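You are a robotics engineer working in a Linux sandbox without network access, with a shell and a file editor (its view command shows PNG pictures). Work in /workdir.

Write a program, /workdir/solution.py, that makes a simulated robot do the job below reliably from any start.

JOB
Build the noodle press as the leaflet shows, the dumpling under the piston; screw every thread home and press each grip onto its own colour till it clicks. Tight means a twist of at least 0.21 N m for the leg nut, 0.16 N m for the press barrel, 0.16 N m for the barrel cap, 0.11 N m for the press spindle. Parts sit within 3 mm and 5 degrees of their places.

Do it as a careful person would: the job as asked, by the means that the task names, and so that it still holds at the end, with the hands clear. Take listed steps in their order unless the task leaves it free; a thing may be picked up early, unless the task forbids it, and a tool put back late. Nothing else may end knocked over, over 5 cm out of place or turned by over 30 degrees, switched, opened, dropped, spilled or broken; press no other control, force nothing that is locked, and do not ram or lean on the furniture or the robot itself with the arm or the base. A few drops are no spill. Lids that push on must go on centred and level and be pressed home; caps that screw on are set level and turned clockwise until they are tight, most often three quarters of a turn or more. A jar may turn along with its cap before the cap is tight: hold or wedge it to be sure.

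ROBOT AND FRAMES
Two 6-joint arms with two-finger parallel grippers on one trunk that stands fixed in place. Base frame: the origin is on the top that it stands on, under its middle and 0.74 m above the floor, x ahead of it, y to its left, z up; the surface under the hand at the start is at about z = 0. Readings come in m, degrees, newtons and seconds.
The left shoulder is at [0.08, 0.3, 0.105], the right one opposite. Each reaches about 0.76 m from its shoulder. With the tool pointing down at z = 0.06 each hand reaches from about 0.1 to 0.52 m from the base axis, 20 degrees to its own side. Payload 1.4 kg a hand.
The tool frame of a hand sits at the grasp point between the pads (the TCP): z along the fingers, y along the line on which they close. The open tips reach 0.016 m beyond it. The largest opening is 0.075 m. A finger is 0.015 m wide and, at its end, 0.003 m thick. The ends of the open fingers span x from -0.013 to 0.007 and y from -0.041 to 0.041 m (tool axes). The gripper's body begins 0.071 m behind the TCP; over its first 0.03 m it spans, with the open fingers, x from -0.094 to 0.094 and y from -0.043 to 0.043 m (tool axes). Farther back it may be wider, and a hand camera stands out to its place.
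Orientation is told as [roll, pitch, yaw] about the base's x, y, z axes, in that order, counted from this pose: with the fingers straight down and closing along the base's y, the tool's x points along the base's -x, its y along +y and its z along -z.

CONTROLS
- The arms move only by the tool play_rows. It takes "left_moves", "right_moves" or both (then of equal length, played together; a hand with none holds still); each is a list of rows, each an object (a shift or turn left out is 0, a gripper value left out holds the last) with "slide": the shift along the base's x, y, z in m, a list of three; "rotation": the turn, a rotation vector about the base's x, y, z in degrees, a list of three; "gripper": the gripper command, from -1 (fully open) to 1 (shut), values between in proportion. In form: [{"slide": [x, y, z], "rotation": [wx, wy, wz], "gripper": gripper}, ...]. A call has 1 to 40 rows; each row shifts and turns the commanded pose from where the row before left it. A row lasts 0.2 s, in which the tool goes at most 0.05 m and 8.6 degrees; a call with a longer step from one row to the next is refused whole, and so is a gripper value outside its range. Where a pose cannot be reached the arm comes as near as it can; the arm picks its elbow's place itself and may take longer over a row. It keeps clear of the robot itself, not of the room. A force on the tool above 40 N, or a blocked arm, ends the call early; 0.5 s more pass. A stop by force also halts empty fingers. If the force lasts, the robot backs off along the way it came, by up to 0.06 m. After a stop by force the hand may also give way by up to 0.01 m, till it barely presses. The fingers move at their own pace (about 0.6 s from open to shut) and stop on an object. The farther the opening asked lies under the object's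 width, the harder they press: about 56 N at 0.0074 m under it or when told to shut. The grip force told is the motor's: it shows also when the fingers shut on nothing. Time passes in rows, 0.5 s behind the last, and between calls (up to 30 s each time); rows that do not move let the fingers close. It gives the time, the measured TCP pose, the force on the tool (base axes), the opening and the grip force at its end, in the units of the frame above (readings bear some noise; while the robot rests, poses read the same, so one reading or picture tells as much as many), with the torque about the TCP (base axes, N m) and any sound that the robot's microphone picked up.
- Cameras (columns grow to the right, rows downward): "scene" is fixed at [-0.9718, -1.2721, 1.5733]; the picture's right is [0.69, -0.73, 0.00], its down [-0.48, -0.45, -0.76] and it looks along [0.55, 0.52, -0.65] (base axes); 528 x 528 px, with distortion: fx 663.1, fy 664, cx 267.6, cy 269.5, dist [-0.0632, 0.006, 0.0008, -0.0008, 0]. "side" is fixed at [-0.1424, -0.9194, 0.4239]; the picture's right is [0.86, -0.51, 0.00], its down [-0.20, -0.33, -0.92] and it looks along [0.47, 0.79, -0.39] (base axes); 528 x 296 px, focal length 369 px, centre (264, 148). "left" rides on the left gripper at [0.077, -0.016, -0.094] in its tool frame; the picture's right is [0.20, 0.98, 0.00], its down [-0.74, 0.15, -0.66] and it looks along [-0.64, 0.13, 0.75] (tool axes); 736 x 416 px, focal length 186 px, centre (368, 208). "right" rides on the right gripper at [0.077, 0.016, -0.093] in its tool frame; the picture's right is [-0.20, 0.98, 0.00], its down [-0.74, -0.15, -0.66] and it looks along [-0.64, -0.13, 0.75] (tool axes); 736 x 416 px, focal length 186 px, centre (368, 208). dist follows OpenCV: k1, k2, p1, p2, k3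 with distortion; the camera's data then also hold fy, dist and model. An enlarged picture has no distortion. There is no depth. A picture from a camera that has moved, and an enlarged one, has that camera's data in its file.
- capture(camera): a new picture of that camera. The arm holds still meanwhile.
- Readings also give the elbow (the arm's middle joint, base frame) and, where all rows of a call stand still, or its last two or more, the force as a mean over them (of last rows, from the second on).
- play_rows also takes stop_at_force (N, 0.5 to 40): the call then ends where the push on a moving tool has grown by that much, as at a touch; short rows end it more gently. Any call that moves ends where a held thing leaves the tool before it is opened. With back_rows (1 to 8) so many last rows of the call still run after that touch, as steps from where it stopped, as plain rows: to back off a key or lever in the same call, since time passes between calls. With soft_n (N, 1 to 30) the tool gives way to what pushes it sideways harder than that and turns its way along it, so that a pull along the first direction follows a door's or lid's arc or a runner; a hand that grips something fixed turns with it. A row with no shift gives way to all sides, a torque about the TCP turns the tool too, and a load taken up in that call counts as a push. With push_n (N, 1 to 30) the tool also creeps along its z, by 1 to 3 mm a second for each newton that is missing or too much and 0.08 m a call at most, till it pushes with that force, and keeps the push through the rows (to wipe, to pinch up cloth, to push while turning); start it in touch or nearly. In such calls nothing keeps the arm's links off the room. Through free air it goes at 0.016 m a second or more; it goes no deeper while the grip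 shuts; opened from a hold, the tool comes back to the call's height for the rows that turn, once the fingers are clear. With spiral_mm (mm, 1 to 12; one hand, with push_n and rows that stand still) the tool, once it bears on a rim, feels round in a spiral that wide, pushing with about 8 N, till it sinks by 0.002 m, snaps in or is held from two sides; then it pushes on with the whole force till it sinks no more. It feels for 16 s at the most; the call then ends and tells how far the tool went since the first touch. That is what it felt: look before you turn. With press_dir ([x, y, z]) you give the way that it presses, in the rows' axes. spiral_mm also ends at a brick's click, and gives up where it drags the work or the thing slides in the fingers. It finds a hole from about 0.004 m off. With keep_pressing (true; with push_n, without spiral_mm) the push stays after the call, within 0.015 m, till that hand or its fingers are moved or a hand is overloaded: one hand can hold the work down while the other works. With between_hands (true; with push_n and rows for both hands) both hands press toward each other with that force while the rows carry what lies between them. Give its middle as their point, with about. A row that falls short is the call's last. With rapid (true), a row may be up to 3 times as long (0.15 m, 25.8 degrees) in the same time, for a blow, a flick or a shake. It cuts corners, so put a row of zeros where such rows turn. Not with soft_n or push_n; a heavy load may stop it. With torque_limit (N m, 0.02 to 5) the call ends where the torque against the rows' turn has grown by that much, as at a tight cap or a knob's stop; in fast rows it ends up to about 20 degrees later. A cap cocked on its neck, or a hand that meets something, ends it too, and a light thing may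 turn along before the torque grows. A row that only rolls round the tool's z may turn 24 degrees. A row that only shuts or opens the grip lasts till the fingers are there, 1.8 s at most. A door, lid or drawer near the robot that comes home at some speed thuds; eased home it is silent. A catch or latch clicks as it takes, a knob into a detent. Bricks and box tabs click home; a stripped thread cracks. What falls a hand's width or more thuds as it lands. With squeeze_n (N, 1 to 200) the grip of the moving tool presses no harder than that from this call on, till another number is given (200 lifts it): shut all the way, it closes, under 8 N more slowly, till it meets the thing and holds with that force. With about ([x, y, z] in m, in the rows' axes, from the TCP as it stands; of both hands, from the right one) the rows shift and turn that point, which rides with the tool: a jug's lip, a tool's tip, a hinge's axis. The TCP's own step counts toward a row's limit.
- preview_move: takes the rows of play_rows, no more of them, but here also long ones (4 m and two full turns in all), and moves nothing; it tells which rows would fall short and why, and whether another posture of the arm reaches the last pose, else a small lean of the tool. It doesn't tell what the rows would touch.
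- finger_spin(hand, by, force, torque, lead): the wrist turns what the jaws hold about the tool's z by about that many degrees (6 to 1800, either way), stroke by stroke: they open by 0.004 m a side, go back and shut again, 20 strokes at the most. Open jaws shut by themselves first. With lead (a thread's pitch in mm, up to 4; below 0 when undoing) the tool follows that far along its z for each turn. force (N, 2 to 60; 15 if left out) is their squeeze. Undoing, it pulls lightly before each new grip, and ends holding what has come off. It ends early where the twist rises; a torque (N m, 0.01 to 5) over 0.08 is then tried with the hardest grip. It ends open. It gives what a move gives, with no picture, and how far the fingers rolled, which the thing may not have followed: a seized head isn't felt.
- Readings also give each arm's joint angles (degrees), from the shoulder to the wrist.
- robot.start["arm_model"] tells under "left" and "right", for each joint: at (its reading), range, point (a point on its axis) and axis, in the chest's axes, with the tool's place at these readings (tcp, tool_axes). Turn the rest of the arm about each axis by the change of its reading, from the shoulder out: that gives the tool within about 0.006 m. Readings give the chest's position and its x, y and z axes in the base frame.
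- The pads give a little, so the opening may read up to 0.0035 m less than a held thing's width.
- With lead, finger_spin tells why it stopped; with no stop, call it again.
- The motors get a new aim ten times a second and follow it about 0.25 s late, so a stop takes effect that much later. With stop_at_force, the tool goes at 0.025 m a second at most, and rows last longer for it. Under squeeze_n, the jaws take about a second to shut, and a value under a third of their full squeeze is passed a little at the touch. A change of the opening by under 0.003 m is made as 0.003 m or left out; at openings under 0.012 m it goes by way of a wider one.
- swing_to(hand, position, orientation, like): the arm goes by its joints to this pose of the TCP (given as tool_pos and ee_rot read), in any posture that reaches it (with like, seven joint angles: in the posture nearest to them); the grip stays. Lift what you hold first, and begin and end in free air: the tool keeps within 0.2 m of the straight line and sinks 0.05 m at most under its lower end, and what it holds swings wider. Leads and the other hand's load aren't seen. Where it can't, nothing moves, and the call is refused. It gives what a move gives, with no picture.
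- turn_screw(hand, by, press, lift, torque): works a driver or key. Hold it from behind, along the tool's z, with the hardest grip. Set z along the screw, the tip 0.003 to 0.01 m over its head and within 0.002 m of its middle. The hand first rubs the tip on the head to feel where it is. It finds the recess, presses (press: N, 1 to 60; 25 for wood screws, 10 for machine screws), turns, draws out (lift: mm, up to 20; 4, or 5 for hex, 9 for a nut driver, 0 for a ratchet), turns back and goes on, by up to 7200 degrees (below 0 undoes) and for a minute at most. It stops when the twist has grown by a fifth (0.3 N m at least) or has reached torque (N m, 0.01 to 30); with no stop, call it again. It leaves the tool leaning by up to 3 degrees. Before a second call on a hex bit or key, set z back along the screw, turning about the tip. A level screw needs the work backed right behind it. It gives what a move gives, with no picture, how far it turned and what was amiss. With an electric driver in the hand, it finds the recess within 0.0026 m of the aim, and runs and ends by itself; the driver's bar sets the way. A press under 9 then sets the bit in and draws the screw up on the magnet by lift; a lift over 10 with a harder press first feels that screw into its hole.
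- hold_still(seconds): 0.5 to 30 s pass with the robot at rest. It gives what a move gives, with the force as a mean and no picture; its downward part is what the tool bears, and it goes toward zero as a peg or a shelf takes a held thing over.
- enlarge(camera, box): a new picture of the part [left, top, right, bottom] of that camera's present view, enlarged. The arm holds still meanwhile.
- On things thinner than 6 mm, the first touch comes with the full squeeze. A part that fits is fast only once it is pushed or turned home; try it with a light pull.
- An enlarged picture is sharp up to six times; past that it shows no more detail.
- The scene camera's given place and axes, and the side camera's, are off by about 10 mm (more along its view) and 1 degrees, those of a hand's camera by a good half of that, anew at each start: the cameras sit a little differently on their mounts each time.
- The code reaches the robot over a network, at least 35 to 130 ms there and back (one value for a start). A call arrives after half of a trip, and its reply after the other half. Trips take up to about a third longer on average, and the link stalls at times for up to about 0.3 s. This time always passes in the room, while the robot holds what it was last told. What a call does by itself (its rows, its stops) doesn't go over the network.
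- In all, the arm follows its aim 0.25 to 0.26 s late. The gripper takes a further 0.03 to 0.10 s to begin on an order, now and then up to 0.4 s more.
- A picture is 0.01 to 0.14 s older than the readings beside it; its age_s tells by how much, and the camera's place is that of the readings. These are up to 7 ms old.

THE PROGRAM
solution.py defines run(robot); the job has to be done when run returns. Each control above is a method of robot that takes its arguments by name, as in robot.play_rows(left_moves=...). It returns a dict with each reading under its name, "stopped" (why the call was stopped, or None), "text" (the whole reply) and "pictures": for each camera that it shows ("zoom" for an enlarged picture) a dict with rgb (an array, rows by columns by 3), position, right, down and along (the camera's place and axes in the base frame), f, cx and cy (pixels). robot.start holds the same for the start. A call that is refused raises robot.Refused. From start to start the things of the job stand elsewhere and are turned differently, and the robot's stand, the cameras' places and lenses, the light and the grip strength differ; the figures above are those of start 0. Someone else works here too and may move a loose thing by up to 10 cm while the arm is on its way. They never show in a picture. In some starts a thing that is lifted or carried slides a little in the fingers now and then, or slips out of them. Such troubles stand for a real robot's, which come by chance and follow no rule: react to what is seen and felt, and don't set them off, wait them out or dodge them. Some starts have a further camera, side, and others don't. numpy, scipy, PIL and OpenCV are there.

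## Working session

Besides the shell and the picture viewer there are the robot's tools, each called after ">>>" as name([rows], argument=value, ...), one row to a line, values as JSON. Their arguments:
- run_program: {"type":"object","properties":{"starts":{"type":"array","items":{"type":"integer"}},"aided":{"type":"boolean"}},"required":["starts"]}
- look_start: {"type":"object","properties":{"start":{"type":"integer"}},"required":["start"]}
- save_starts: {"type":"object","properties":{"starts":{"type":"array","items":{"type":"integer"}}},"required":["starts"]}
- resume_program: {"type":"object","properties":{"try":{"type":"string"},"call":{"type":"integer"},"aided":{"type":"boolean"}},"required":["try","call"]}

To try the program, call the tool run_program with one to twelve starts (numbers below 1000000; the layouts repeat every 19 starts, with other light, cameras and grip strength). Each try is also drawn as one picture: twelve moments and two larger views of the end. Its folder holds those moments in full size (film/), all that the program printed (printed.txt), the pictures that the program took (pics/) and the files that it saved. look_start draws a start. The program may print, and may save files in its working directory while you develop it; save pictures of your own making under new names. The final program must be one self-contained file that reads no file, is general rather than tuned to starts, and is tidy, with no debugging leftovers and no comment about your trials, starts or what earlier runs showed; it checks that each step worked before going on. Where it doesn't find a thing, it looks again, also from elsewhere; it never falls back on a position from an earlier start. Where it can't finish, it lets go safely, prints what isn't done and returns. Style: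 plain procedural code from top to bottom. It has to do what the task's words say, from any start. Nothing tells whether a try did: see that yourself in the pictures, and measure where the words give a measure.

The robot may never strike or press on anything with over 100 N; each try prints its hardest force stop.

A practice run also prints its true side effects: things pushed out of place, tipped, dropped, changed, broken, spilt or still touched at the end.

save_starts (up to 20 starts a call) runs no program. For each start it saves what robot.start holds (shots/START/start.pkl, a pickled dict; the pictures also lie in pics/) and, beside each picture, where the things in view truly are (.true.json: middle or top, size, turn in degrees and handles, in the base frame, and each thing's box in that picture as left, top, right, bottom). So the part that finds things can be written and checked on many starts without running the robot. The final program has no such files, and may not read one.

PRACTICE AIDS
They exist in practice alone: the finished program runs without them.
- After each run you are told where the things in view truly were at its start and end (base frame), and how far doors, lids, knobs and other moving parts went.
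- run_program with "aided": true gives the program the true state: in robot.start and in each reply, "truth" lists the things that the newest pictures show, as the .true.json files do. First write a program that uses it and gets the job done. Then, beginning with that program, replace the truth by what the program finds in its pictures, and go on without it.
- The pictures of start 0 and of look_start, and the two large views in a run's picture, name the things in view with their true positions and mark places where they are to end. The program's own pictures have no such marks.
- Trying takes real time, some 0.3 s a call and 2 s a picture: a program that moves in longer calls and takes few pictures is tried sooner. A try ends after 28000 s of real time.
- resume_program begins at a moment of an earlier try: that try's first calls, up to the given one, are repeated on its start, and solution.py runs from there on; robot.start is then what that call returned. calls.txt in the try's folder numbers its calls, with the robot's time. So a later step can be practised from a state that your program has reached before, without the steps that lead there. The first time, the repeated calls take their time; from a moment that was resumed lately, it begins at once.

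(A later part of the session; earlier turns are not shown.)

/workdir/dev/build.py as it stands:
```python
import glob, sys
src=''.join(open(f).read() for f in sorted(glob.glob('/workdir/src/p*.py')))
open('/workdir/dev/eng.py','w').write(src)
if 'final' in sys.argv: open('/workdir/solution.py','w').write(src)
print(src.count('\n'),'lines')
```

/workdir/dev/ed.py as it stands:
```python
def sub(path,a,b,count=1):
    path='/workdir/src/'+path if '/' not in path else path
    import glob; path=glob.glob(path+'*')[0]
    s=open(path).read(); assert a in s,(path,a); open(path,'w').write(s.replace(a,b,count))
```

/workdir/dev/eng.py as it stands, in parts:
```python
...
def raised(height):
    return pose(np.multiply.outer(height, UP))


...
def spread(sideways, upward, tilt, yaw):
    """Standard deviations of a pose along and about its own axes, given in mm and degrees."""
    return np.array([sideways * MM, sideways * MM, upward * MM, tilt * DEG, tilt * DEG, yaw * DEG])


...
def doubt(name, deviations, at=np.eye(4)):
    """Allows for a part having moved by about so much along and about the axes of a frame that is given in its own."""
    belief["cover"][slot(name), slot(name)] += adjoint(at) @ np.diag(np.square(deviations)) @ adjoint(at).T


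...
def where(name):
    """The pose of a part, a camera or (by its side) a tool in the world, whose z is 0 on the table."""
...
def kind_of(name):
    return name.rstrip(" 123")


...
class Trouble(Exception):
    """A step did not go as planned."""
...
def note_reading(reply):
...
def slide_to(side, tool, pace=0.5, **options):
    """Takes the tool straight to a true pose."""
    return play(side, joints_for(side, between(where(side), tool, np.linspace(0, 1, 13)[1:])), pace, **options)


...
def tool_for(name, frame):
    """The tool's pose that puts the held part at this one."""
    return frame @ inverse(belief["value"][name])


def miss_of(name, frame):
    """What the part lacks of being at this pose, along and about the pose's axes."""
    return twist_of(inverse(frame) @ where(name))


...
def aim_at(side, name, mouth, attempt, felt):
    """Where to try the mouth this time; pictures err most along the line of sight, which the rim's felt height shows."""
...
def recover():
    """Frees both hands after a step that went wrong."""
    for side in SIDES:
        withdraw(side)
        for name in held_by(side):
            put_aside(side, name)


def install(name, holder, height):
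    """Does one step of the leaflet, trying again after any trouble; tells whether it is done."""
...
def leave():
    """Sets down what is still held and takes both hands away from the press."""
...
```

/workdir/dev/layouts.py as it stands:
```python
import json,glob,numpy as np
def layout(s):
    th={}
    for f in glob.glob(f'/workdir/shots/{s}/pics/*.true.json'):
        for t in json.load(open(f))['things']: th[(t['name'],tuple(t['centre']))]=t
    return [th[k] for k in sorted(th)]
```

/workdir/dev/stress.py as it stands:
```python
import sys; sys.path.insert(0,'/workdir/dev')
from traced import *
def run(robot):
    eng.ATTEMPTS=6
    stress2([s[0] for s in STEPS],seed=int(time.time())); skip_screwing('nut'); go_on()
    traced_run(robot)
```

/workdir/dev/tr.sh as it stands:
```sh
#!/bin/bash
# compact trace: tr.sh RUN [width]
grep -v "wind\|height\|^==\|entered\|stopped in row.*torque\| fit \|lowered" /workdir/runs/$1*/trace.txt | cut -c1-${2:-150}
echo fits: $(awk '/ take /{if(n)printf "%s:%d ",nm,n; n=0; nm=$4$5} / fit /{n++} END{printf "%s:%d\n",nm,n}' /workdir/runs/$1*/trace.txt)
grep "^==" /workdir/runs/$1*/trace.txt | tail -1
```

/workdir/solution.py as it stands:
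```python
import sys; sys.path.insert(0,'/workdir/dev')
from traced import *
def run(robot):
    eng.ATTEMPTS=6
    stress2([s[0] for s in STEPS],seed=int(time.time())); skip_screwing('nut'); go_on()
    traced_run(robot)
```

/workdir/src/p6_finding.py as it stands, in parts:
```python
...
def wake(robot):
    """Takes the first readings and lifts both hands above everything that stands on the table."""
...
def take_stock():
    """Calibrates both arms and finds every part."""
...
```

```bash
cd /workdir && PYTHONPATH=dev python - <<'E'
from ed import sub
sub('p5','''        note_reading(reply)
        for side in SIDES:
            stopped''','''        note_reading(reply)
        reply["stopped"] = reply["stopped"] or ("out of reach" if "out of reach" in reply["text"] else None)
        for side in SIDES:
            stopped''')
sub('p5','''        if stopped:
            return stopped
    return None
''','''        if stopped and re.search("force|blocked", stopped):
            raise Trouble("the hand met something")
        if stopped:
            return stopped
    return None
''')
sub('p7','''def strain(side, tools):''','''def height_over_table(tools, balls):
    return (tools[..., 2, :3] @ balls[:, :3].T + tools[..., 2, 3:] - balls[:, 3]).min(axis=-1)


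def strain(side, tools):''')
sub('p7','''    lowest = (tools[..., 2, :3] @ BULK[:, :3].T + tools[..., 2, 3:] - BULK[:, 3]).min(axis=-1)
    return np.where((room > 1.5 * DEG) & (lowest > -3 * MM), cost + (np.maximum(reach - 0.35, 0) / 0.12) ** 2, np.inf)
''','''    cost += (np.maximum(joints[..., 2] - 52 * DEG, 0) / (20 * DEG)) ** 2 + (np.maximum(reach - 0.35, 0) / 0.12) ** 2
    return np.where((room > 1.5 * DEG) & (height_over_table(tools, BULK) > -3 * MM), cost, np.inf)
''')
sub('p7','''    """Lowers the held part till it is at that pose or sits on something."""
    for _ in range(12):
        above = (where(name) - frame)[2, 3]
        step = min(above + 1.2 * MM, 4.5 * MM)
        slide_to(side, raised(-step) @ where(side), 0.1)
        if above < 3.3 * MM or above - (where(name) - frame)[2, 3] < 0.3 * step:
            return
''','''    """Lowers the held part till it is at that pose or sits on something, or till the camera is about to."""
    for _ in range(12):
        above = (where(name) - frame)[2, 3]
        step = min(above + 1.2 * MM, 4.5 * MM)
        if height_over_table(where(side), CAMERA_BALLS) < step - 2 * MM:
            return
        slide_to(side, raised(-step) @ where(side), 0.1)
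        if above < 3.3 * MM or above - (where(name) - frame)[2, 3] < 0.3 * step:
            return
''')
sub('p8','''        if not 2 * MM < miss_of(name, frame)[2] < (ENTRIES[kind_of(name)][0] - 4) * MM:
            return
''','''        jammed = 2 * MM < miss_of(name, frame)[2] < (ENTRIES[kind_of(name)][0] - 4) * MM
        if not jammed or height_over_table(where(side), CAMERA_BALLS) < 4 * MM:
            return
''')
sub('p8','''        mouth = aim_at(side, name, where(holder) @ seat @ raised(height * MM), attempt, felt)
''','''        mouth = aim_at(side, name, where(holder) @ seat @ raised(height * MM), attempt, felt)
        if strain(side, tool_for(name, mouth @ raised(-5 * MM))) == np.inf:
            break
''')
sub('pa','''    doubt(name, spread(3, 1.5, 2, 2))
    note_coaxial''','''    fall = miss_of(name, where(holder) @ seat)[2] / MM - ENTRIES[kind_of(name)][1]
    doubt(name, spread(3, max(1.5, 0.7 * fall), 2, 2))
    note_coaxial''')
sub('pa','''def run(robot):
    wake(robot)
    try:
        take_stock()
        for step in STEPS:
            if not install(*step) and "grip" not in step[0]:
                break
    except Trouble as trouble:
        print(trouble)
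    leave()
''','''def get_ready():
    """Takes stock, anew after any trouble; tells whether that worked."""
    for attempt in range(4):
        try:
            if attempt:
                recover()
            take_stock()
            return True
        except Exception as trouble:
            print(f"looking round: {trouble}")
    return False


def run(robot):
    wake(robot)
    for step in STEPS if get_ready() else ():
        if not install(*step) and "grip" not in step[0]:
            break
    leave()
''')
E
sed -n '1,/^def wake/p' src/p6_finding.py
```

```text
# ---------------------------------------------------------------- looking and finding

LOOSE_PARTS = ("rack", "plate", "dish", "barrel", "cap", "die", "piston", "dumpling",
               "nut 1", "nut 2", "nut 3", "red grip", "green grip")
TIPS = {  # by how many degrees a part is tipped as it usually rests on the table, and as it may after a fall
    "dish": (0, 180), "leg": (90, 0), "plate": (0, 180), "nut": (0, 90, 180), "die": (0, 90, 180), "barrel": (0, 98, 180),
    "dumpling": (0, 90), "piston": (0, 90, 129), "cap": (0, 90, 138, 180), "spindle": (90,),
    "red grip": (90, 0, 180), "green grip": (90, 0, 180)}
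FIRST_LOOKS = ((38, 0.24, 0.21, 14, 0), (0, 0.24, 0.21, 14, 0), (60, 0.19, 0.17, 6, 15), (20, 0.33, 0.2, 16, 50))
WIDE = {"f": 186, "centre": np.array([367.5, 207.5]), "size": np.array([736, 416])}
BOTH_WAYS = np.vstack([np.eye(3), -np.eye(3)])
LEAFLET_PLACES = np.stack(np.meshgrid(np.arange(0.42, 0.66, 0.008), np.arange(-0.5, 0.5, 0.008), 0), axis=-1).reshape(-1, 3)


def photograph(side):
    shot = order("capture", camera=side)["pictures"][side]
    if "table" not in arms[side]:
        arms[side]["table"] = table_colour(side, shot)
    return prepare(side, shot)


def close_up(side, points, margin=1.25):
    """An enlarged picture that holds these world points; None where they are out of view."""
    seen = apply(inverse(where(side + " camera")), points)
    pixels = np.clip(pixels_of(WIDE, seen[seen[:, 2] > 0.02]), -40, WIDE["size"] + 40)
    if not inside(WIDE, pixels).any():
        return None
    low, high = pixels.min(axis=0), pixels.max(axis=0)
    half = WIDE["size"] / 2 * np.clip(margin * ((high - low) / WIDE["size"]).max(), 1 / 6, 0.9)
    centre = np.clip((low + high) / 2, half, WIDE["size"] - half)
    box = [int(value) for value in np.r_[centre - half, centre + half]]
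    return prepare(side, order("enlarge", camera=side, box=box)["pictures"]["zoom"])


def corners_of(name):
    return apply(where(name), parts[name]["corners"])


def ground_under(side, f, centre, pixels, height=0.0):
    """Where the rays through these pixels meet a level plane; far away for those that don't."""
    camera = where(side + " camera")
    rays = np.concatenate([(pixels - centre) / f, np.ones(pixels.shape[:-1] + (1,))], axis=-1) @ camera[:3, :3].T
    return camera[:3, 3] + rays * (camera[2, 3] - height) / np.maximum(-rays[..., 2:], 0.05)


def in_work_area(points):
    return (points[..., 0] > -0.1) & (points[..., 0] < 0.68) & (np.abs(points[..., 1]) < 0.8)


def coarse_pixels(rgb):
    rows, columns = np.mgrid[2:rgb.shape[0]:4, 2:rgb.shape[1]:4]
    return np.dstack([columns, rows])


def table_colour(side, shot):
    pixels = coarse_pixels(shot["rgb"]).reshape(-1, 2)
    ground = ground_under(side, shot["f"], np.array([shot["cx"], shot["cy"]]), pixels)
    colours = hues(shot["rgb"])[pixels[:, 1], pixels[:, 0]]
    colours = colours[(ground[:, 0] > 0.1) & (ground[:, 0] < 0.45) & (np.abs(ground[:, 1]) < 0.45)]
    return np.median(colours[colours[:, 2] > np.percentile(colours[:, 2], 90) - 0.6], axis=0)


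def open_view(picture, skip=()):
    """The pixels that show neither the robot nor a known part."""
    side, pixels = picture["side"], coarse_pixels(picture["rgb"])
    ground = ground_under(side, picture["f"], picture["centre"], pixels.reshape(-1, 2), -0.002)
    eye = where(side + " camera")[:3, 3]
    covered = hidden_by_robot(side, eye, ground) | hidden_by_parts(eye, ground, skip)
    covered = cv2.resize(covered.reshape(pixels.shape[:2]).astype(np.uint8), picture["size"], interpolation=cv2.INTER_NEAREST)
    return cv2.dilate(covered, np.ones((5, 5))) == 0


def silhouette(model, frame, picture):
    mask = np.zeros(picture["size"][::-1], np.uint8)
    seen = inverse(where(picture["side"] + " camera")) @ frame
    for hull in model["hulls"]:
        pixels = np.clip(pixels_of(picture, apply(seen, hull)), -4000, 4000)
        cv2.fillConvexPoly(mask, cv2.convexHull((pixels * 4).astype(np.int32)), 1, shift=2)
    return mask


def on_table(name, turned_so):
    """The pose in which a part that is turned so touches the table, with its middle over the origin."""
    model = SHAPES[kind_of(name)]
    frame = turned_so @ pose(-model["middle"])
    return raised(-apply(frame, model["corners"])[:, 2].min()) @ frame


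def resting_poses(name, fallen):
    """The ways in which a part can lie on the table, each with the angle by which it is tipped."""
    repeats, poses = SHAPES[kind_of(name)]["repeats"], []
    for tip in TIPS.get(kind_of(name), (0,))[:None if fallen else 1]:
        period = 360 if tip % 180 else 360 / repeats if repeats else 1
        poses += [(tip, spin(2, yaw * DEG) @ on_table(name, spin(0, tip * DEG))) for yaw in np.arange(0, period, 15)]
    return poses


def match_blob(name, picture, blob, view, fallen):
    """For each way that the part can rest: how well its outline can cover a blob of pixels, and at which pose."""
    model, side = SHAPES[kind_of(name)], picture["side"]
    moments = cv2.moments(blob, True)
    middle = np.array([moments["m10"], moments["m01"]]) / moments["m00"]
    best = {}
    for tip, frame in resting_poses(name, fallen):
        height = apply(frame, model["middle"])[2]
        ground = ground_under(side, picture["f"], picture["centre"], middle, height)
        frame, overlap = pose(ground - height * UP) @ frame, 0.0
        for _ in range(3):
            drawn = silhouette(model, frame, picture) & view
            own = cv2.moments(drawn, True)
            if not 0.4 < own["m00"] / moments["m00"] < 3:
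                break
            shared = cv2.countNonZero(drawn & blob)
            overlap = shared / (own["m00"] + moments["m00"] - shared)
            if overlap > best.get(tip, [0])[0]:
                best[tip] = overlap, frame, tip
            own_middle = np.array([own["m10"], own["m01"]]) / own["m00"]
            frame = pose(ground - ground_under(side, picture["f"], picture["centre"], own_middle, height)) @ frame
    return list(best.values())


def blobs_of(picture, colour, view):
    mask = picture["masks"]["warm" if colour == "red" else colour].astype(np.uint8) & view
    mask = cv2.morphologyEx(cv2.morphologyEx(mask, cv2.MORPH_CLOSE, np.ones((3, 3))), cv2.MORPH_OPEN, np.ones((3, 3)))
    for contour in cv2.findContours(mask, cv2.RETR_EXTERNAL, cv2.CHAIN_APPROX_SIMPLE)[0]:
        ground = ground_under(picture["side"], picture["f"], picture["centre"], contour[:, 0].mean(axis=0), 0.015)
        near = length(ground - where(picture["side"] + " camera")[:3, 3]) < 0.6
        if cv2.contourArea(contour) > 25 and near and in_work_area(ground) and ("leaflet" in parts or ground[0] < 0.44):
            blob = cv2.drawContours(np.zeros_like(mask), [contour], 0, 1, -1) & view
            if picture["masks"][colour][blob > 0].mean() > 0.4:
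                yield blob


def shows_colour(model, frame, picture):
    """Whether a fair share of what the part would cover at this pose has its colour."""
    masks = picture["masks"] | {"pale": ~(picture["masks"]["warm"] | picture["masks"]["green"])}
    covered = masks[model["colour"]][silhouette(model, frame, picture) > 0]
    return covered.sum() > 0.2 * len(covered)


def try_part(name, frame, picture, unevenness=0):
    """Fits a part that is not yet known, starting at a guessed pose, and leaves the belief as it was."""
    before = belief["cover"].copy()
    add_part(name, frame, FIXED)
    sideways = 3 + 40 * parts[name]["radius"] + deviations_of(name, picture["side"] + " camera")[:3].max() / MM
    uneven = np.maximum(unevenness, (1.5, 5) if name == "dumpling" else (0.05, 0.05))
    loosen(name, spread(sideways, *uneven, 7))
    result = best_fit(name, picture, 2)
    fitted, eye = frame @ nudge(result["change"]) if result else frame, where(picture["side"] + " camera")[:3, 3]
    hidden = name != "base" and hidden_by_parts(eye, apply(fitted, [parts[name]["middle"]]), [name])[0]
    if hidden or not shows_colour(parts[name], fitted, picture):
        result = None
    result = result and result | {"name": name, "frame": frame, "loosened": belief["cover"]}
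    del parts[name]
    belief["cover"] = before
    return result


def adopt(results):
    """Takes in the best of the tried parts if it matches well enough."""
    best = max(filter(None, results), key=lambda result: result["match"], default=None)
    if not best or best["match"] < 0.55 or best["extent"] < 250:
        return False
    add_part(best["name"], best["frame"], FIXED)
    belief["cover"] = best["loosened"]
    absorb(*best["update"])
    return True


def spot_parts(picture, wanted, fallen=False):
    """Looks for these parts by colour and outline, and takes in those that a close-up bears out."""
    side = picture["side"]
    for colour in ("dark", "brown", "red", "brass", "green", "pale"):
        missing = [name for name in wanted if name not in parts and SHAPES[kind_of(name)]["colour"] == colour]
        view = open_view(picture).astype(np.uint8) if missing else None
        for blob in blobs_of(picture, colour, view) if missing else ():
            names = {kind_of(name): name for name in missing[::-1] if name not in parts}.values()
            guesses = [(name, *rest) for name in names for rest in match_blob(name, picture, blob, view, fallen) if rest[0] > 0.45]
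            if not guesses:
                continue
            name, _, frame, _ = max(guesses, key=lambda guess: guess[1])
            zoomed = close_up(side, apply(frame, SHAPES[kind_of(name)]["corners"]), 1.5) or picture
            results = []
            for name, _, frame, tip in guesses:
                middle = pose(apply(frame, SHAPES[kind_of(name)]["middle"]))
                for yaw in (0, np.pi) if tip % 180 or name == "rack" else (0,):
                    results.append(try_part(name, middle @ spin(2, yaw) @ inverse(middle) @ frame, zoomed, 6 * fallen))
            adopt(results)


def vote_for_leaflet(picture):
    """The leaflet stands where a sheet of its size is full of lines and has bare surroundings."""
    across, up = np.meshgrid(np.linspace(-0.235, 0.235, 17), np.linspace(-0.07, 1.07, 11))
    on_sheet = ((np.abs(across) < 0.21) & (up > 0) & (up < 1)).ravel()
    sheet = np.dstack([np.where(up > 0, 0.157, 0.3) * up, across, 0.266 * np.maximum(up, 0)]).reshape(-1, 3)
    seen = apply(inverse(where(picture["side"] + " camera")), LEAFLET_PLACES[:, None] + sheet)
    pixels = pixels_of(picture, seen)
    spots = spots_of(picture, pixels)
    busy = picture["distances"].min(axis=0)[spots] < 0.011 * picture["f"] / seen[..., 2]
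    shown = inside(picture, pixels) & open_view(picture)[spots]
    rig["votes"] = rig.get("votes", 0) + (shown * np.where(on_sheet, busy - 0.5, 0.4 - 1.2 * busy)).sum(axis=1)


def place_leaflet():
    if "leaflet" not in parts and np.max(rig.get("votes", 0)) > 100:
        add_part("leaflet", pose(LEAFLET_PLACES[np.argmax(rig["votes"])]), spread(6, 1, 0.5, 1))


def fill_rack(picture):
    """Finds the legs and the spindle in the rack, whichever way round the rack and the spindle's bar stand."""
    if "rack" not in parts or "spindle" in parts or rig.get("rack filled"):
        return
    zoomed = close_up(picture["side"], np.vstack([corners_of("rack"), corners_of("rack") + 0.08 * UP]), 1.1) or picture
    rack = belief["value"]["rack"]
    guesses = [(way, way @ pose([0, RACK_SLOTS[3] * MM, 6 * MM]) @ bar)
               for way in rack @ spin(2, np.array([0, np.pi])) for bar in spin(2, np.array([0, np.pi]))]
    scores = [pin_colours(zoomed, spindle) for _, spindle in guesses]
    if max(scores) > 1.0:
        way, spindle = guesses[np.argmax(scores)]
        believe("rack", way, spread(2, 0.05, 0.05, 1))
        add_part("spindle", inverse(way) @ spindle, spread(1, 0.2, 1, 2), "rack")
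        for number, y in enumerate(RACK_SLOTS[:3], 1):
            add_part(f"leg {number}", pose([0, y * MM, 6 * MM]), spread(1, 0.2, 0.3, 2), "rack")
        rig["rack filled"] = True
        track_all(zoomed, ["rack"])


def pin_colours(picture, spindle):
    """From 0 to 2: how much red and green shows where a spindle at this pose has its red and its green pin."""
    total = 0.0
    for colour, x in PIN_X.items():
        seen = apply(inverse(where(picture["side"] + " camera")) @ spindle, np.array([(x, 0, z) for z in range(62, 78)]) * MM)
        pixels = pixels_of(picture, seen)
        off = cv2.distanceTransform((~picture["masks"][colour]).astype(np.uint8), cv2.DIST_L2, 3)[spots_of(picture, pixels)]
        total += np.mean(inside(picture, pixels) & (off < 4 * MM * picture["f"] / seen[:, 2]))
    return total


def note_mat(picture):
    """Keeps the green places on the table in mind, so as to set nothing down on the mat."""
    pixels = coarse_pixels(picture["rgb"])[picture["masks"]["green"][2::4, 2::4] & open_view(picture)[2::4, 2::4]]
    ground = ground_under(picture["side"], picture["f"], picture["centre"], pixels)
    near = length(ground - where(picture["side"] + " camera")[:3, 3]) < 0.55
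    rig["mat"] = np.unique(np.vstack([rig["mat"], ground[near].round(2)]), axis=0)


def look_round(side, wanted, fallen=False):
    """One wide picture: corrects the belief and looks for what is missing."""
    picture = photograph(side)
    for name, match in track_all(picture).items():
        if match is not None and belief["parent"][name] is None and name not in ("base", "rack", "leaflet"):
            rig["misses"][name] = rig["misses"].get(name, 0) + 1 if match < 0.3 else 0
            if rig["misses"][name] > 1:
                rig["misses"][name] = 0
                lose(name)
    if "leaflet" not in parts:
        vote_for_leaflet(picture)
        place_leaflet()
    spot_parts(picture, wanted, fallen)
    fill_rack(picture)
    note_mat(picture)
    return picture


def posture(side, swing, reach, height, tilt, roll):
    """Joint readings for a tool swung inward, reaching out, tilted outward and rolled inward by so much."""
    inward = -DEG if side == "left" else DEG
    tool = pose(ROOT[side] * [1, 1, 0]) @ spin(2, swing * inward) @ pose([reach, 0, height])
    return joints_for(side, tool @ spin(1, -tilt * DEG) @ spin(2, roll * inward) @ DOWNWARD)


def park(side):
    """Swings an arm out of the other's way."""
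    home = posture(side, -60, 0.22, 0.24, 22, 0)
    return length(arms[side]["joints"] - home) < 6 * DEG or travel(side, home)


def viewpoints(side, target, distances, elevations=(35, 85)):
    """Joint readings, with room around the arm, at which its camera sees the target clear of its fingers."""
    def some(low, high):
        return chance.uniform(low, high, 5000)

    eyes = pose(target) @ spin(2, some(-np.pi, np.pi)) @ spin(1, (90 - some(*elevations)) * DEG) @ raised(some(*distances))
    cameras = eyes @ DOWNWARD @ spin(2, some(-np.pi, np.pi)) @ spin(0, -some(14, 28) * DEG) @ spin(1, some(-20, 20) * DEG)
    joints = joints_for(side, cameras @ inverse(belief["value"][side + " camera"]))
    joints = joints[joint_room(joints) > 4 * DEG][:300]
    return joints[room_at(side, joints) > TRAVEL_ROOM + 0.007]


def glimpse_base(side):
    """Takes the base for the dark blob that fits it best, as a rough first guess."""
    picture = photograph(side)
    view = open_view(picture, rig["done"]).astype(np.uint8)
    guesses = [rest[:2] for blob in blobs_of(picture, "dark", view) if blob.sum() > 1500
               for rest in match_blob("base", picture, blob, view, False)]
    overlap, frame = max(guesses, key=lambda guess: guess[0], default=(0, None))
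    return frame if overlap > 0.6 else None


def find_base():
    """Looks about until it has the base in a close view, and tells which arm saw it."""
    for view in FIRST_LOOKS:
        for side in SIDES:
            park(OTHER[side])
            rough = glimpse_base(side) if travel(side, posture(side, *view)) else None
            if rough is None:
                continue
            side = "left" if rough[1, 3] > 0 else "right"
            park(OTHER[side])
            choices = viewpoints(side, rough[:3, 3], (0.24, 0.32), (50, 85))
            if not len(choices) or not travel(side, choices[np.argmin(length(choices[:, 4:]))]):
                continue
            rough = glimpse_base(side)
            if rough is not None:
                picture = close_up(side, apply(rough, SHAPES["base"]["corners"]), 1.3)
                rough = pose(rough[:3, 3]) @ spin(2, heading(rig["last seen"].get("base", rough)))
                if adopt([try_part("base", rough @ spin(2, yaw * DEG), picture) for yaw in range(-54, 60, 12)]):
                    return side
    raise Trouble("the base was not found")


def calibrate(side):
    """Learns an arm's errors by looking at the base from postures that differ as much as they can."""
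    park(OTHER[side])
    choices = np.vstack([viewpoints(side, middle_of("base"), (0.2, 0.42), (30, 85)) for _ in range(2)])
    choices = choices[(np.abs(choices[:, 4]) < 45 * DEG) & (np.abs(choices[:, 5]) < 95 * DEG)]
    seen = []
    for number in range(8):
        if not len(choices):
            break
        if number:
            apart = length(choices[:, None] - np.array(seen)).min(axis=1)
            index = np.argmin(np.abs(apart - 0.3 * number))
        else:
            index = np.argmin(length(choices - arms[side]["joints"]) if "table" in arms[side] else length(choices[:, 4:]))
        seen.append(choices[index])
        if travel(side, choices[index]):
            wide = photograph(side)
            zoomed = close_up(side, corners_of("base"), 1.2) or wide
            for picture in (wide, zoomed):
                if number == 0:
                    doubt_arm(side)
                    doubt("base", spread(40, 0, 0, 4) * (not arms[OTHER[side]].get("calibrated")))
                track("base", picture)
            vote_for_leaflet(wide)
    arms[side]["calibrated"] = True


def well_seen(side, joints, cells):
    """Which places on the table the camera sees near, steeply and clear of the fingers at these joint readings."""
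    cameras = true_chain(side, joints)[..., 6, :, :] @ belief["value"][side + " camera"]
    seen = apply(inverse(cameras), cells)
    pixels = pixels_of(WIDE, seen)
    clear = inside(WIDE, pixels, 25) & (pixels[..., 1] < 165 + 0.5 * np.maximum(np.abs(pixels[..., 0] - 368) - 110, 0))
    return clear * np.clip((cameras[..., 2:3, 3] / length(seen) - 0.45) / 0.25, 0, 1)


def explore(wanted, centre, reach, views, fallen=False):
    """Looks over the table, first within that reach of the centre, till all the wanted parts are found."""
    cells = np.stack(np.meshgrid(np.arange(-0.04, 0.66, 0.04), np.arange(-0.76, 0.78, 0.04), 0), axis=-1).reshape(-1, 3)
    worth = 1 / (1 + (length(cells - centre) / reach) ** 6)
    if "leaflet" in parts:
        worth *= distance_to(parts["leaflet"], apply(inverse(where("leaflet")), cells + 0.01 * UP)) > 0
    side = "left" if centre[1] > 0 else "right"
    for _ in range(views):
        if all(name in parts for name in wanted):
            return True
        crowd = (length(cells[:, None] - cells) < 0.12) @ worth * chance.uniform(0.7, 1, len(cells))
        target = cells[np.argmax(crowd * worth * np.where((cells[:, 1] > 0) == (side == "left"), 2, 1))]
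        if abs(target[1]) > 0.06 or chance.random() < 0.3:
            side = "left" if target[1] > 0 else "right"
        park(OTHER[side])
        choices = viewpoints(side, target, (0.2, 0.4), (40, 88))
        if len(choices):
            gains = well_seen(side, choices, cells) @ worth / (1 + 0.3 * length(choices - arms[side]["joints"]))
            if travel(side, choices[np.argmax(gains)]):
                look_round(side, [name for name in wanted if fallen or name in LOOSE_PARTS], fallen)
                eye = where(side + " camera")[:3, 3]
                worth *= 1 - 0.8 * well_seen(side, arms[side]["joints"], cells) * ~hidden_by_parts(eye, cells)
        worth[length(cells - target) < 0.06] *= 0.5
    return all(name in parts for name in wanted)


def ledges(centre):
    """The places round the centre, on and close beside the known things, where a fallen part may have come to lie."""
    steps = np.arange(-0.16, 0.16, 0.004)
    points = np.stack(np.meshgrid(steps, steps, np.arange(0, 0.12, 0.002)), axis=-1) + centre * [1, 1, 0]
    room = np.full(points.shape[:3], 9.0)
    for name, model in parts.items():
        near = length(points - middle_of(name)) < model["radius"] + 0.03
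        room[near] = np.minimum(room[near], distance_to(model, apply(inverse(where(name)), points[near])))
    solid_here = room < 1.3 * MM
    solid_here[..., 0] = room[..., :8].min(axis=-1) < 0.03
    covered = np.any([solid_here[..., above:above - 9] for above in range(1, 9)], axis=0)
    return points[:, :, :-9][solid_here[..., :-9] & ~covered]


def strange_edges(picture):
    """The picture without the edges that the robot and the known parts account for."""
    known = (~open_view(picture, parts)).astype(np.uint8)
    for name in [name for name in parts if parts[name]["edges"]]:
        samples, seen = visible_edges(name, picture)[0], inverse(where(picture["side"] + " camera")) @ where(name)
        ends = [pixels_of(picture, apply(seen, samples[:, :3] + share * samples[:, 3:])) for share in (-0.5, 0.5)]
        cv2.polylines(known, list(np.stack(ends, axis=1).round().astype(np.int32)), False, 1, 5)
    return picture | {"distances": edge_maps(picture["edges"] & (known == 0), picture["angle"])}


def likely_rests(name, picture, spots):
    """The poses at these spots in which the part would account for most of the picture's strange edges."""
    model, camera, strange = SHAPES[kind_of(name)], where(picture["side"] + " camera"), strange_edges(picture)
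    off_colour, guesses = colour_distances(picture, model["colour"]), []
    for _, rest in resting_poses(name, True):
        seen = inverse(camera) @ pose(spots.mean(axis=0)) @ rest
        samples = outline(model, inverse(seen)[:3, 3])[0]
        samples = samples[~behind_part(model, inverse(seen)[:3, 3], samples[:, :3])]
        samples = samples[::1 + len(samples) // 80]
        _, normals, spacing, scale, _ = project_edges(picture, seen, samples)
        pixels = pixels_of(picture, apply(inverse(camera), apply(rest, samples[:, :3]) + spots[:, None]))
        misses = edge_distances(strange, pixels, normals, off_colour) / scale / (1.2 * MM + 0.02 * model["radius"])
        scores = 1 / (1 + misses**2) @ spacing / spacing.sum()
        guesses.append((scores.max(), pose(spots[scores.argmax()]) @ rest))
    return sorted(guesses, key=lambda guess: -guess[0])[:4]


def comb(name, centre, views):
    """Looks for a fallen part by its edges alone, on and between the known things; tells whether it was found."""
    spots, side = ledges(centre), "left" if centre[1] > 0 else "right"
    tiles = np.unique((spots / 0.08).round(), axis=0, return_inverse=True)[1].ravel()
    tiles = [spots[tiles == number] for number in np.unique(tiles)]
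    tiles.sort(key=lambda tile: length(tile.mean(axis=0) - centre))
    park(OTHER[side])
    for view in range(views if tiles else 0):
        choices = viewpoints(side, spots.mean(axis=0), (0.18, 0.3), (35, 60) if view % 2 else (60, 88))
        if not len(choices) or not travel(side, choices[np.argmax(well_seen(side, choices, spots[::40]).sum(axis=1))]):
            continue
        look_round(side, [name], True)
        for tile in tiles:
            if name not in parts and well_seen(side, arms[side]["joints"], tile).mean() > 0.2:
                picture = close_up(side, np.vstack([tile + way * SHAPES[kind_of(name)]["radius"] for way in BOTH_WAYS]), 1)
                guesses = likely_rests(name, picture, tile)
                adopt([try_part(name, frame, picture, 9) for score, frame in guesses if score > 0.45])
        if name in parts:
            return True
    return False


def wake(robot):
```

```bash
cd /workdir && python dev/build.py && sed -i 's/ATTEMPTS=6/ATTEMPTS=8/' dev/stress.py && cp dev/stress.py solution.py && cat dev/plantest.py dev/mc_eval.py && cd dev && (nice python plantest.py plain 0,2,3,4,7,9,12,14,16 > /tmp/plain.txt 2>&1 &) ; sleep 45; cat /tmp/plain.txt
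```

```text
2597 lines
import sys; sys.path.insert(0,'/workdir/dev')
from harness import *
from layouts import layout
import copy
rng=np.random.default_rng(int(os.environ.get('SEED',0)))
def setup(L):
    belief.update({"value": {}, "parent": {}, "slot": {}, "cover": np.zeros((6 * SLOTS, 6 * SLOTS))}); parts.clear()
    rig.update({"floor": 0.0, "unrest": 0.0, "done": [], "mat": np.zeros((0, 3)), "misses": {}, "last seen": {}, "taken from": {}})
    for side in SIDES:
        doubt_arm(side); arms[side].update(gap=.03,slack=np.zeros(6),joints=np.zeros(6)); note_joints(side,posture(side,-60,.22,.24,22,0))
    add_part("pole", pose(-ROOT["left"]), FIXED, "left root")
    for number, side in enumerate(SIDES, 1): add_part(f"mount {number}", raised(-ROOT[side][2]), FIXED, side + " root")
    for n,T in truth_poses(layout(L)).items(): add_part(n,T,FIXED)
    add_part('leaflet',pose([.56,where('base')[1,3],0]),FIXED)
    sp=where('spindle')[:3,3]; far=max((where('leg %d'%k)[:3,3] for k in (1,2,3)),key=lambda p:length(p-sp)); u=(far-sp)*[1,1,0]/length((far-sp)[:2])
    add_part('rack',pose((sp+u*.081)*[1,1,0])@spin(2,np.arctan2(u[1],u[0])-np.pi/2),FIXED)
    for n in ('spindle','leg 1','leg 2','leg 3'): attach(n,'rack')
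def body_room(side,tools,gap):
    fr=true_chain(side,joints_for(side,tools)); hb=moved_balls(fr[:,6],hand_balls(gap)); r=9
    for link,balls in((0,ARM_BALLS[0]),(1,ARM_BALLS[1][:3])):
        b=moved_balls(fr[:,link],balls); r=min(r,(length(hb[:,:,None,:3]-b[:,None,:,:3])-hb[:,:,None,3]-b[:,None,:,3]).min())
    return r
eng.permitted=lambda side,tools,gap: body_room(side,tools,gap)>.005
LOG=[]
def take(name,plan):
    plan.setdefault("placing",-1)
    LOG.append('%s c%.1f/%.1f t%.0f'%(plan['side'][0],plan['cost'],plan['placing'],lean(where(name)@plan['grasp']@DOWNWARD)/DEG))
    s=plan['side']; arms[s]['joints']=joints_for(s,where(name)@plan['grasp']); arms[s]['gap']=plan['width']; attach(name,s)
def hover(side,name,goals,rise,sweep=0.):
    w=reachable_goals(side,name,goals,rise,sweep)
    if not len(w): raise Trouble('hover')
    arms[side]['joints']=posture(side,-60,.22,.24,22,0); return w[0]
def set_down(side,name,frames):
    f=frames[hover(side,name,frames,.02)]; believe(name,come_to_rest(name,f),FIXED); LOG.append('down %.0f'%(lean(f)/DEG))
eng.take,eng.hover,eng.set_down=take,hover,set_down; eng.look_at_fit=lambda *a:None
def drop(name,tip,a,b):
    for _ in range(200):
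        p=(a+(b-a)*rng.uniform(0,1.1)+rng.normal(size=3)*.04)*[1,1,0]
        f=pose(p)@spin(2,rng.uniform(0,7))@on_table(name,spin(0,tip*DEG))
        pts=apply(f,np.vstack([parts[name]['corners'],np.vstack(parts[name]['edges'])[:,:3]]))
        if all(distance_to(m,apply(inverse(where(o)),pts)).min()>.001 for o,m in parts.items() if o!=name) and length(p[:2]-where('base')[:2,3])>.1: return f
def build(L,falls):
    setup(L); res=[]
    for name,holder,h in STEPS:
        if name not in parts: print('missing',name); add_part(name,pose([.3,0.6,0]),FIXED)
        seats=seats_of(name,h); home=where(name); seat=seats[0]
        for tip in ([None] if not falls else [t for t in TIPS[kind_of(name)] if not(t==180 and name in('dish','plate'))]):
            f=home if tip is None else drop(name,tip,home[:3,3],where('base')[:3,3])
            if f is None: continue
            believe(name,f,FIXED) if tip is not None or belief['parent'][name]!='rack' else 0; LOG.clear(); t=time.time()
            for s in SIDES: arms[s]['joints']=posture(s,-60,.22,.24,22,0)
            try: side,seat=bring(name,holder,seats); ok=True
            except Trouble as e: ok=False; LOG.append(str(e))
            gap=min(distance_to(m,apply(inverse(where(o))@f,parts[name]['corners'])).min() for o,m in parts.items() if o!=name)
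            if not ok or len(LOG)>1 or 'v' in sys.argv: print(L,name,tip,'OK' if ok else 'FAIL',f[:2,3].round(2),'gap %.0f'%(gap/MM),'%.0fs'%(time.time()-t),LOG,flush=True)
        believe(name,seat,FIXED,holder); rig['done'].append(name)
if __name__=='__main__':
    for L in sys.argv[2].split(','): build(int(L),sys.argv[1]=='falls')
# usage: mc_eval.py seed a-b|i,j,k [v]
from mc_make import *
cases=pickle.load(open('/workdir/mc/cases_%s.pkl'%sys.argv[1],'rb'))
sel=range(*map(int,sys.argv[2].split('-'))) if '-' in sys.argv[2] else map(int,sys.argv[2].split(','))
for i in sel:
    L,k,rs,f,r,z=cases[i]; stage(L,k,rs); name,holder,h=STEPS[k]; believe(name,f,FIXED); rig['last seen'][name]=f; t=time.time(); LOG.clear(); ok=False
    for attempt in (1,2):
        rig['unrest']=.4*attempt
        for s in SIDES: arms[s]['joints']=posture(s,-60,.22,.24,22,0)
        try: eng.bring(name,holder,seats_of(name,h)); ok=True; break
        except Trouble as e:
            LOG.append(str(e))
            if belief['parent'][name] in SIDES: break
    print(i,'OK' if ok else 'FAIL','L%d'%L,name,'r%.0f z%.0f lean %.0f'%(r/MM,z/MM,lean(f)/DEG),f[:2,3].round(2),'%.0fs'%(time.time()-t),LOG,flush=True)
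0 dumpling None OK [0.48 0.15] gap 51 0s ['l c0.7/0.3 t15', 'down 0', 'r c1.1/1.1 t23']
missing green grip
missing green grip
3 red grip None OK [ 0.63 -0.5 ] gap 46 5s ['r c3.6/1.0 t45', 'down 90', 'r c0.7/0.1 t30']
missing green grip
3 green grip None OK [0.3 0.6] gap 193 1s ['l c0.3/0.2 t38', 'down 0', 'r c0.4/0.2 t45']
4 barrel None OK [0.56 0.19] gap 42 0s ['l c1.6/0.4 t23', 'down 0', 'r c0.9/0.5 t15']
4 dumpling None OK [0.55 0.29] gap 189 0s ['l c1.0/0.3 t15', 'down 0', 'r c1.1/1.0 t23']
4 piston None OK [ 0.17 -0.34] gap 44 0s ['r c0.3/0.1 t0', 'down 0', 'r c0.7/0.7 t23']
4 red grip None OK [ 0.52 -0.52] gap 62 1s ['r c2.8/0.8 t30', 'down 90', 'r c0.8/0.1 t30']
missing green grip
4 green grip None OK [0.3 0.6] gap 193 1s ['l c0.3/0.3 t38', 'down 0', 'r c0.4/0.2 t45']
7 red grip None OK [ 0.18 -0.22] gap 56 1s ['r c1.6/1.2 t0', 'down 90', 'l c1.4/0.8 t15']
missing green grip
9 barrel None OK [0.41 0.26] gap 173 0s ['l c0.6/0.2 t8', 'down 0', 'r c0.9/0.5 t15']
missing green grip
9 green grip None OK [0.3 0.6] gap 193 1s ['l c0.3/0.2 t38', 'down 0', 'r c0.4/0.2 t45']
12 barrel None OK [0.59 0.14] gap 40 0s ['l c2.1/0.5 t30', 'down 0', 'r c0.9/0.5 t15']
missing green grip
14 red grip None OK [ 0.26 -0.2 ] gap 131 1s ['r c2.1/1.6 t37', 'down 0', 'l c0.5/0.4 t45']
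missing green grip
16 barrel None OK [0.65 0.05] gap 51 2s ['l c3.7/0.8 t45', 'down 0', 'r c0.9/0.5 t15']
missing green grip
16 green grip None OK [0.3 0.6] gap 193 1s ['l c0.4/0.3 t38', 'down 0', 'r c0.3/0.2 t45']
```

>>> run_program(starts=[7], aided=true)

```text
start 7: the program ran to its end; ended at 1088 s after 952 calls; force stops 1, the hardest at 61 N; side effects: np barrel is still touched; picture: runs/075_start7/film.png
truly, at the start (base frame, m): press base middle [0.319, 0.268, 0.018], turned -88.0 degrees; noodle dish middle [0.265, 0.692, 0.014], turned 65.0 degrees; press leg middle [0.465, 0.051, 0.054], turned -77.0 degrees; press leg middle [0.476, 0.002, 0.054], turned -77.0 degrees; press leg middle [0.487, -0.047, 0.054], turned -77.0 degrees; press top plate middle [0.327, 0.476, 0.009], turned -94.0 degrees; noodle die middle [0.495, 0.231, 0.008], turned -6.0 degrees; rice dumpling middle [0.422, 0.75, 0.018], turned 80.0 degrees; press piston middle [0.161, 0.238, 0.015], turned -66.0 degrees; leg nut middle [0.217, 0.074, 0.007], turned -170.0 degrees; leg nut middle [0.178, 0.414, 0.007], turned 17.0 degrees; leg nut middle [0.077, -0.047, 0.007], turned 56.0 degrees; press barrel middle [0.538, 0.637, 0.039], turned -92.0 degrees; barrel cap middle [0.367, -0.011, 0.014], turned -23.0 degrees; press spindle middle [0.501, -0.105, 0.046], turned 13.0 degrees; red spindle grip middle [0.171, -0.228, 0.011], turned -138.0 degrees
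truly, at the end (base frame, m): press base middle [0.319, 0.268, 0.018], turned -88.0 degrees; noodle dish middle [0.319, 0.269, 0.028], turned -36.0 degrees; press leg middle [0.4, 0.271, 0.062], turned -178.0 degrees; press leg middle [0.277, 0.336, 0.062], turned -148.0 degrees; press leg middle [0.282, 0.197, 0.062], turned -28.0 degrees; press top plate middle [0.341, 0.269, 0.093], turned -88.0 degrees; noodle die middle [0.321, 0.267, 0.102], turned 95.0 degrees; rice dumpling middle [0.422, 0.75, 0.018], turned 80.0 degrees; press piston middle [0.121, 0.225, 0.015], turned -7.0 degrees; leg nut middle [0.399, 0.271, 0.108], turned 174.0 degrees; leg nut middle [0.282, 0.197, 0.108], turned 147.0 degrees; leg nut middle [0.277, 0.336, 0.108], turned -142.0 degrees; press barrel middle [0.139, 0.269, 0.032], turned -78.0 degrees; barrel cap middle [0.367, -0.012, 0.014], turned -23.0 degrees; press spindle middle [0.501, -0.105, 0.046], turned 13.0 degrees; green spindle grip middle [0.166, 0.069, 0.011], turned 140.0 degrees
dish: it is no longer where it was
barrel: what was taken for it is something else
barrel: what was taken for it is something else
barrel: what was taken for it is something else
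barrel: what was taken for it is something else
barrel: what was taken for it is something else
barrel: what was taken for it is something else
barrel: the hand met something
[947 t1081] FAILED barrel [([0.139, 0.268], -78.0, 97, -0.022)]
Not done: barrel, dumpling, piston, cap, spindle, red grip, green grip
```

```bash
cd /workdir && dev/tr.sh 075 150 | grep -v "way round"
```

```text
  gauge [-7.73 -0.88 -0.26] median 1.0 missing: []
[134 t173] take dish left cost 0.95 placing 0.72 tilt 33 [ 0.261  0.69  -0.   ]
   [149 t190] SLID dish 0.80 [ 1.8  2.4  5.6  1.  -5.5  6.4]
[152 t194] DROP dish u 0.16 at [0.312 0.604 0.047] base [0.312 0.265]
dish: dropped
[155 t198] find dish
   [160 t205] looked from elsewhere dish 0.76 [([0.303, 0.633], 65.0, 0, 0.0)]
[161 t205] found dish [ 0.295  0.632 -0.001] lean 0 [([0.303, 0.633], 65.0, 0, 0.0)]
[161 t205] take dish left cost 1.32 placing 0.82 tilt 33 [ 0.295  0.632 -0.001]
dish: it is no longer where it was
[165 t209] find dish
   [170 t218] looked from elsewhere dish 0.72 [([0.397, 0.653], 64.0, 0, 0.0)]
[171 t218] found dish [ 0.391  0.653 -0.002] lean 1 [([0.397, 0.653], 64.0, 0, 0.0)]
[171 t218] take dish left cost 1.61 placing 0.96 tilt 33 [ 0.391  0.653 -0.002]
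   [187 t233] SLID dish 0.73 [ 2.7  3.   6.   0.1 -5.   1.3]
[201 t252] DONE dish [([0.318, 0.268], -38.0, 0, 0.014)]
[201 t252] take leg 1 left cost 1.21 placing 0.40 tilt 23 [0.455 0.051 0.007]
[220 t275] DROP leg 1 u 0.21 at [0.458 0.095 0.055] base [0.312 0.265]
leg 1: dropped
[223 t278] find leg 1
   [228 t283] looked from elsewhere leg 1 0.69 [([0.452, 0.13], 110.0, 90, 0.0)]
[229 t283] found leg 1 [0.462 0.081 0.012] lean 89 [([0.452, 0.13], 110.0, 90, 0.0)]
[231 t286] take leg 1 left cost 2.13 placing 1.43 tilt 67 [0.462 0.081 0.012]
[246 t302] set down leg 1
[257 t319] take leg 1 left cost 2.46 placing 1.35 tilt 60 [0.114 0.562 0.007]
[291 t361] DONE leg 1 [([0.4, 0.271], -179.0, 0, 0.014)]
[291 t361] take leg 2 left cost 1.73 placing 0.53 tilt 30 [ 0.467 -0.005  0.008]
   [310] heard: thud
[310 t384] DROP leg 2 u 0.46 at [0.391 0.096 0.09 ] base [0.311 0.266]
leg 2: dropped
[313 t387] find leg 2
   [318 t392] looked from elsewhere leg 2 0.88 [([0.391, 0.119], 44.0, 90, 0.0)]
[319 t392] found leg 2 [0.414 0.083 0.011] lean 89 [([0.391, 0.119], 44.0, 90, 0.0)]
[321 t394] take leg 2 left cost 3.08 placing 2.18 tilt 52 [0.414 0.083 0.011]
[337 t408] set down leg 2
[347 t427] take leg 2 left cost 1.14 placing 0.32 tilt 0 [0.103 0.521 0.   ]
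[380 t469] DONE leg 2 [([0.277, 0.335], -148.0, 0, 0.014)]
[380 t469] take leg 3 left cost 2.20 placing 0.68 tilt 38 [ 0.48  -0.042  0.007]
   [397] heard: thud
[397 t488] DROP leg 3 u 0.36 at [0.426 0.042 0.101] base [0.311 0.265]
leg 3: dropped
[400 t491] find leg 3
   [405 t496] looked from elsewhere leg 3 0.93 [([0.372, 0.033], 53.0, 90, 0.0)]
[406 t496] found leg 3 [0.401 0.002 0.008] lean 89 [([0.372, 0.033], 53.0, 90, 0.0)]
[412 t498] take leg 3 left cost 3.19 placing 2.49 tilt 45 [0.401 0.002 0.008]
[426 t512] set down leg 3
[440 t532] take leg 3 left cost 1.24 placing 0.48 tilt 15 [0.073 0.501 0.   ]
[477 t573] DONE leg 3 [([0.282, 0.197], -28.0, 0, 0.014)]
[477 t573] take plate left cost 1.03 placing 0.41 tilt 8 [ 0.3    0.475 -0.   ]
[495 t594] DROP plate u 0.94 at [0.317 0.265 0.146] base [0.312 0.266]
plate: dropped
[498 t597] find plate
   [500 t599] looked from elsewhere plate 0.04 []
   [510 t609] looked from elsewhere plate 0.86 [([0.367, 0.361], -70.0, 27, -0.03)]
[512 t609] found plate [0.341 0.35  0.024] lean 27 [([0.367, 0.361], -70.0, 27, -0.03)]
[512 t609] take plate left cost 1.47 placing 0.84 tilt 23 [0.341 0.35  0.024]
[547 t648] DONE plate [([0.34, 0.269], -88.0, 0, 0.084)]
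[547 t648] take nut 1 left cost 0.66 placing 0.43 tilt 15 [ 0.209  0.071 -0.   ]
[564 t666] DROP nut 1 u 0.22 at [0.276 0.108 0.063] base [0.312 0.266]
nut 1: dropped
[567 t670] find nut 1
   [572 t675] looked from elsewhere nut 1 0.78 [([0.284, 0.062], -177.0, 180, 0.0)]
[573 t675] found nut 1 [0.277 0.061 0.019] lean 177 [([0.284, 0.062], -177.0, 180, 0.0)]
[581 t678] take nut 1 left cost 3.54 placing 2.86 tilt 127 [0.277 0.061 0.019]
[597 t697] set down nut 1
[611 t718] take nut 1 left cost 3.17 placing 1.76 tilt 53 [0.054 0.524 0.014]
[642 t756] DONE nut 1 [([0.4, 0.27], 174.0, 0, 0.101)]
[644 t757] take nut 2 left cost 0.68 placing 0.39 tilt 8 [ 0.067 -0.049  0.   ]
[663 t776] DROP nut 2 u 0.20 at [0.178 0.005 0.063] base [0.313 0.265]
nut 2: dropped
[666 t779] find nut 2
   [674 t790] looked from elsewhere nut 2 0.78 [([0.166, -0.01], 77.0, 0, 0.0)]
[675 t790] found nut 2 [ 0.157 -0.013  0.001] lean 0 [([0.166, -0.01], 77.0, 0, 0.0)]
[686 t792] take nut 2 left cost 1.00 placing 0.60 tilt 15 [ 0.157 -0.013  0.001]
[722 t837] DONE nut 2 [([0.277, 0.336], -142.0, 0, 0.101)]
[724 t838] take nut 3 left cost 0.64 placing 0.38 tilt 8 [0.171 0.412 0.   ]
   [742] heard: thud
[742 t858] DROP nut 3 u 0.95 at [0.265 0.194 0.138] base [0.312 0.266]
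nut 3: dropped
[745 t861] find nut 3
   [747 t863] looked from elsewhere nut 3 0.19 []
   [753 t869] looked from elsewhere nut 3 0.85 [([0.235, 0.162], 36.0, 0, 0.0)]
[754 t869] found nut 3 [ 0.229  0.158 -0.002] lean 1 [([0.235, 0.162], 36.0, 0, 0.0)]
[754 t869] take nut 3 left cost 1.53 placing 0.56 tilt 0 [ 0.229  0.158 -0.002]
[787 t908] DONE nut 3 [([0.282, 0.197], 148.0, 0, 0.101)]
[787 t908] take die left cost 1.06 placing 0.76 tilt 15 [ 0.488  0.228 -0.   ]
[805 t928] DROP die u 0.25 at [0.448 0.213 0.095] base [0.313 0.265]
die: dropped
[808 t931] find die
   [813 t936] looked from elsewhere die 0.89 [([0.464, 0.219], -12.0, 0, 0.0)]
[814 t936] found die [0.458 0.217 0.   ] lean 0 [([0.464, 0.219], -12.0, 0, 0.0)]
[814 t936] take die left cost 1.70 placing 0.87 tilt 15 [0.458 0.217 0.   ]
[851 t980] DONE die [([0.319, 0.27], 93.0, 0, 0.094)]
[851 t980] take barrel left cost 2.92 placing 0.98 tilt 38 [ 0.534  0.634 -0.   ]
[865 t1000] DROP barrel u 0.98 at [0.311 0.267 0.125] base [0.313 0.265]
barrel: dropped
[868 t1003] find barrel
   [870 t1005] looked from elsewhere barrel 0.27 []
   [878 t1014] looked from elsewhere barrel 0.00 [([0.139, 0.268], -78.0, 96, -0.021)]
barrel: what was taken for it is something else
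[879 t1014] find barrel
   [882 t1018] looked from elsewhere barrel 0.21 []
   [886 t1020] looked from elsewhere barrel 0.00 [([0.139, 0.268], -78.0, 96, -0.021)]
barrel: what was taken for it is something else
[887 t1020] find barrel
   [890 t1024] looked from elsewhere barrel 0.21 []
   [894 t1027] looked from elsewhere barrel 0.00 [([0.139, 0.268], -78.0, 96, -0.021)]
barrel: what was taken for it is something else
[895 t1027] find barrel
   [897 t1030] looked from elsewhere barrel 0.23 []
   [900 t1034] looked from elsewhere barrel 0.00 [([0.139, 0.268], -78.0, 96, -0.021)]
barrel: what was taken for it is something else
[901 t1034] find barrel
   [903 t1038] looked from elsewhere barrel 0.23 []
   [906 t1040] looked from elsewhere barrel 0.00 [([0.139, 0.268], -78.0, 96, -0.021)]
barrel: what was taken for it is something else
[907 t1040] find barrel
   [909 t1044] looked from elsewhere barrel 0.24 []
   [912 t1047] looked from elsewhere barrel 0.00 [([0.139, 0.268], -78.0, 96, -0.021)]
barrel: what was taken for it is something else
[913 t1047] find barrel
   [916 t1050] looked from elsewhere barrel 0.26 []
   [923 t1058] looked from elsewhere barrel 0.68 [([0.139, 0.268], -78.0, 97, -0.022)]
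[924 t1058] found barrel [0.171 0.267 0.036] lean 97 [([0.139, 0.268], -78.0, 97, -0.022)]
[933 t1062] take barrel left cost 4.70 placing 1.97 tilt 105 [0.171 0.267 0.036]
   [947] stopped in row 3 (left hand): the force on the tool passed its limit at 61 N (the readings are from after the stop); the commanded pose is no
barrel: the hand met something
[947 t1081] FAILED barrel [([0.139, 0.268], -78.0, 97, -0.022)]
Not done: barrel, dumpling, piston, cap, spindle, red grip, green grip
fits: dishleft:2 leg1:1 leg2:1 leg3:1 plateleft:1 nut1:1 nut2:1 nut3:1 dieleft:4 barrelleft:0
== [952] end  sim 1088 real 1121 (waiting 936)
```

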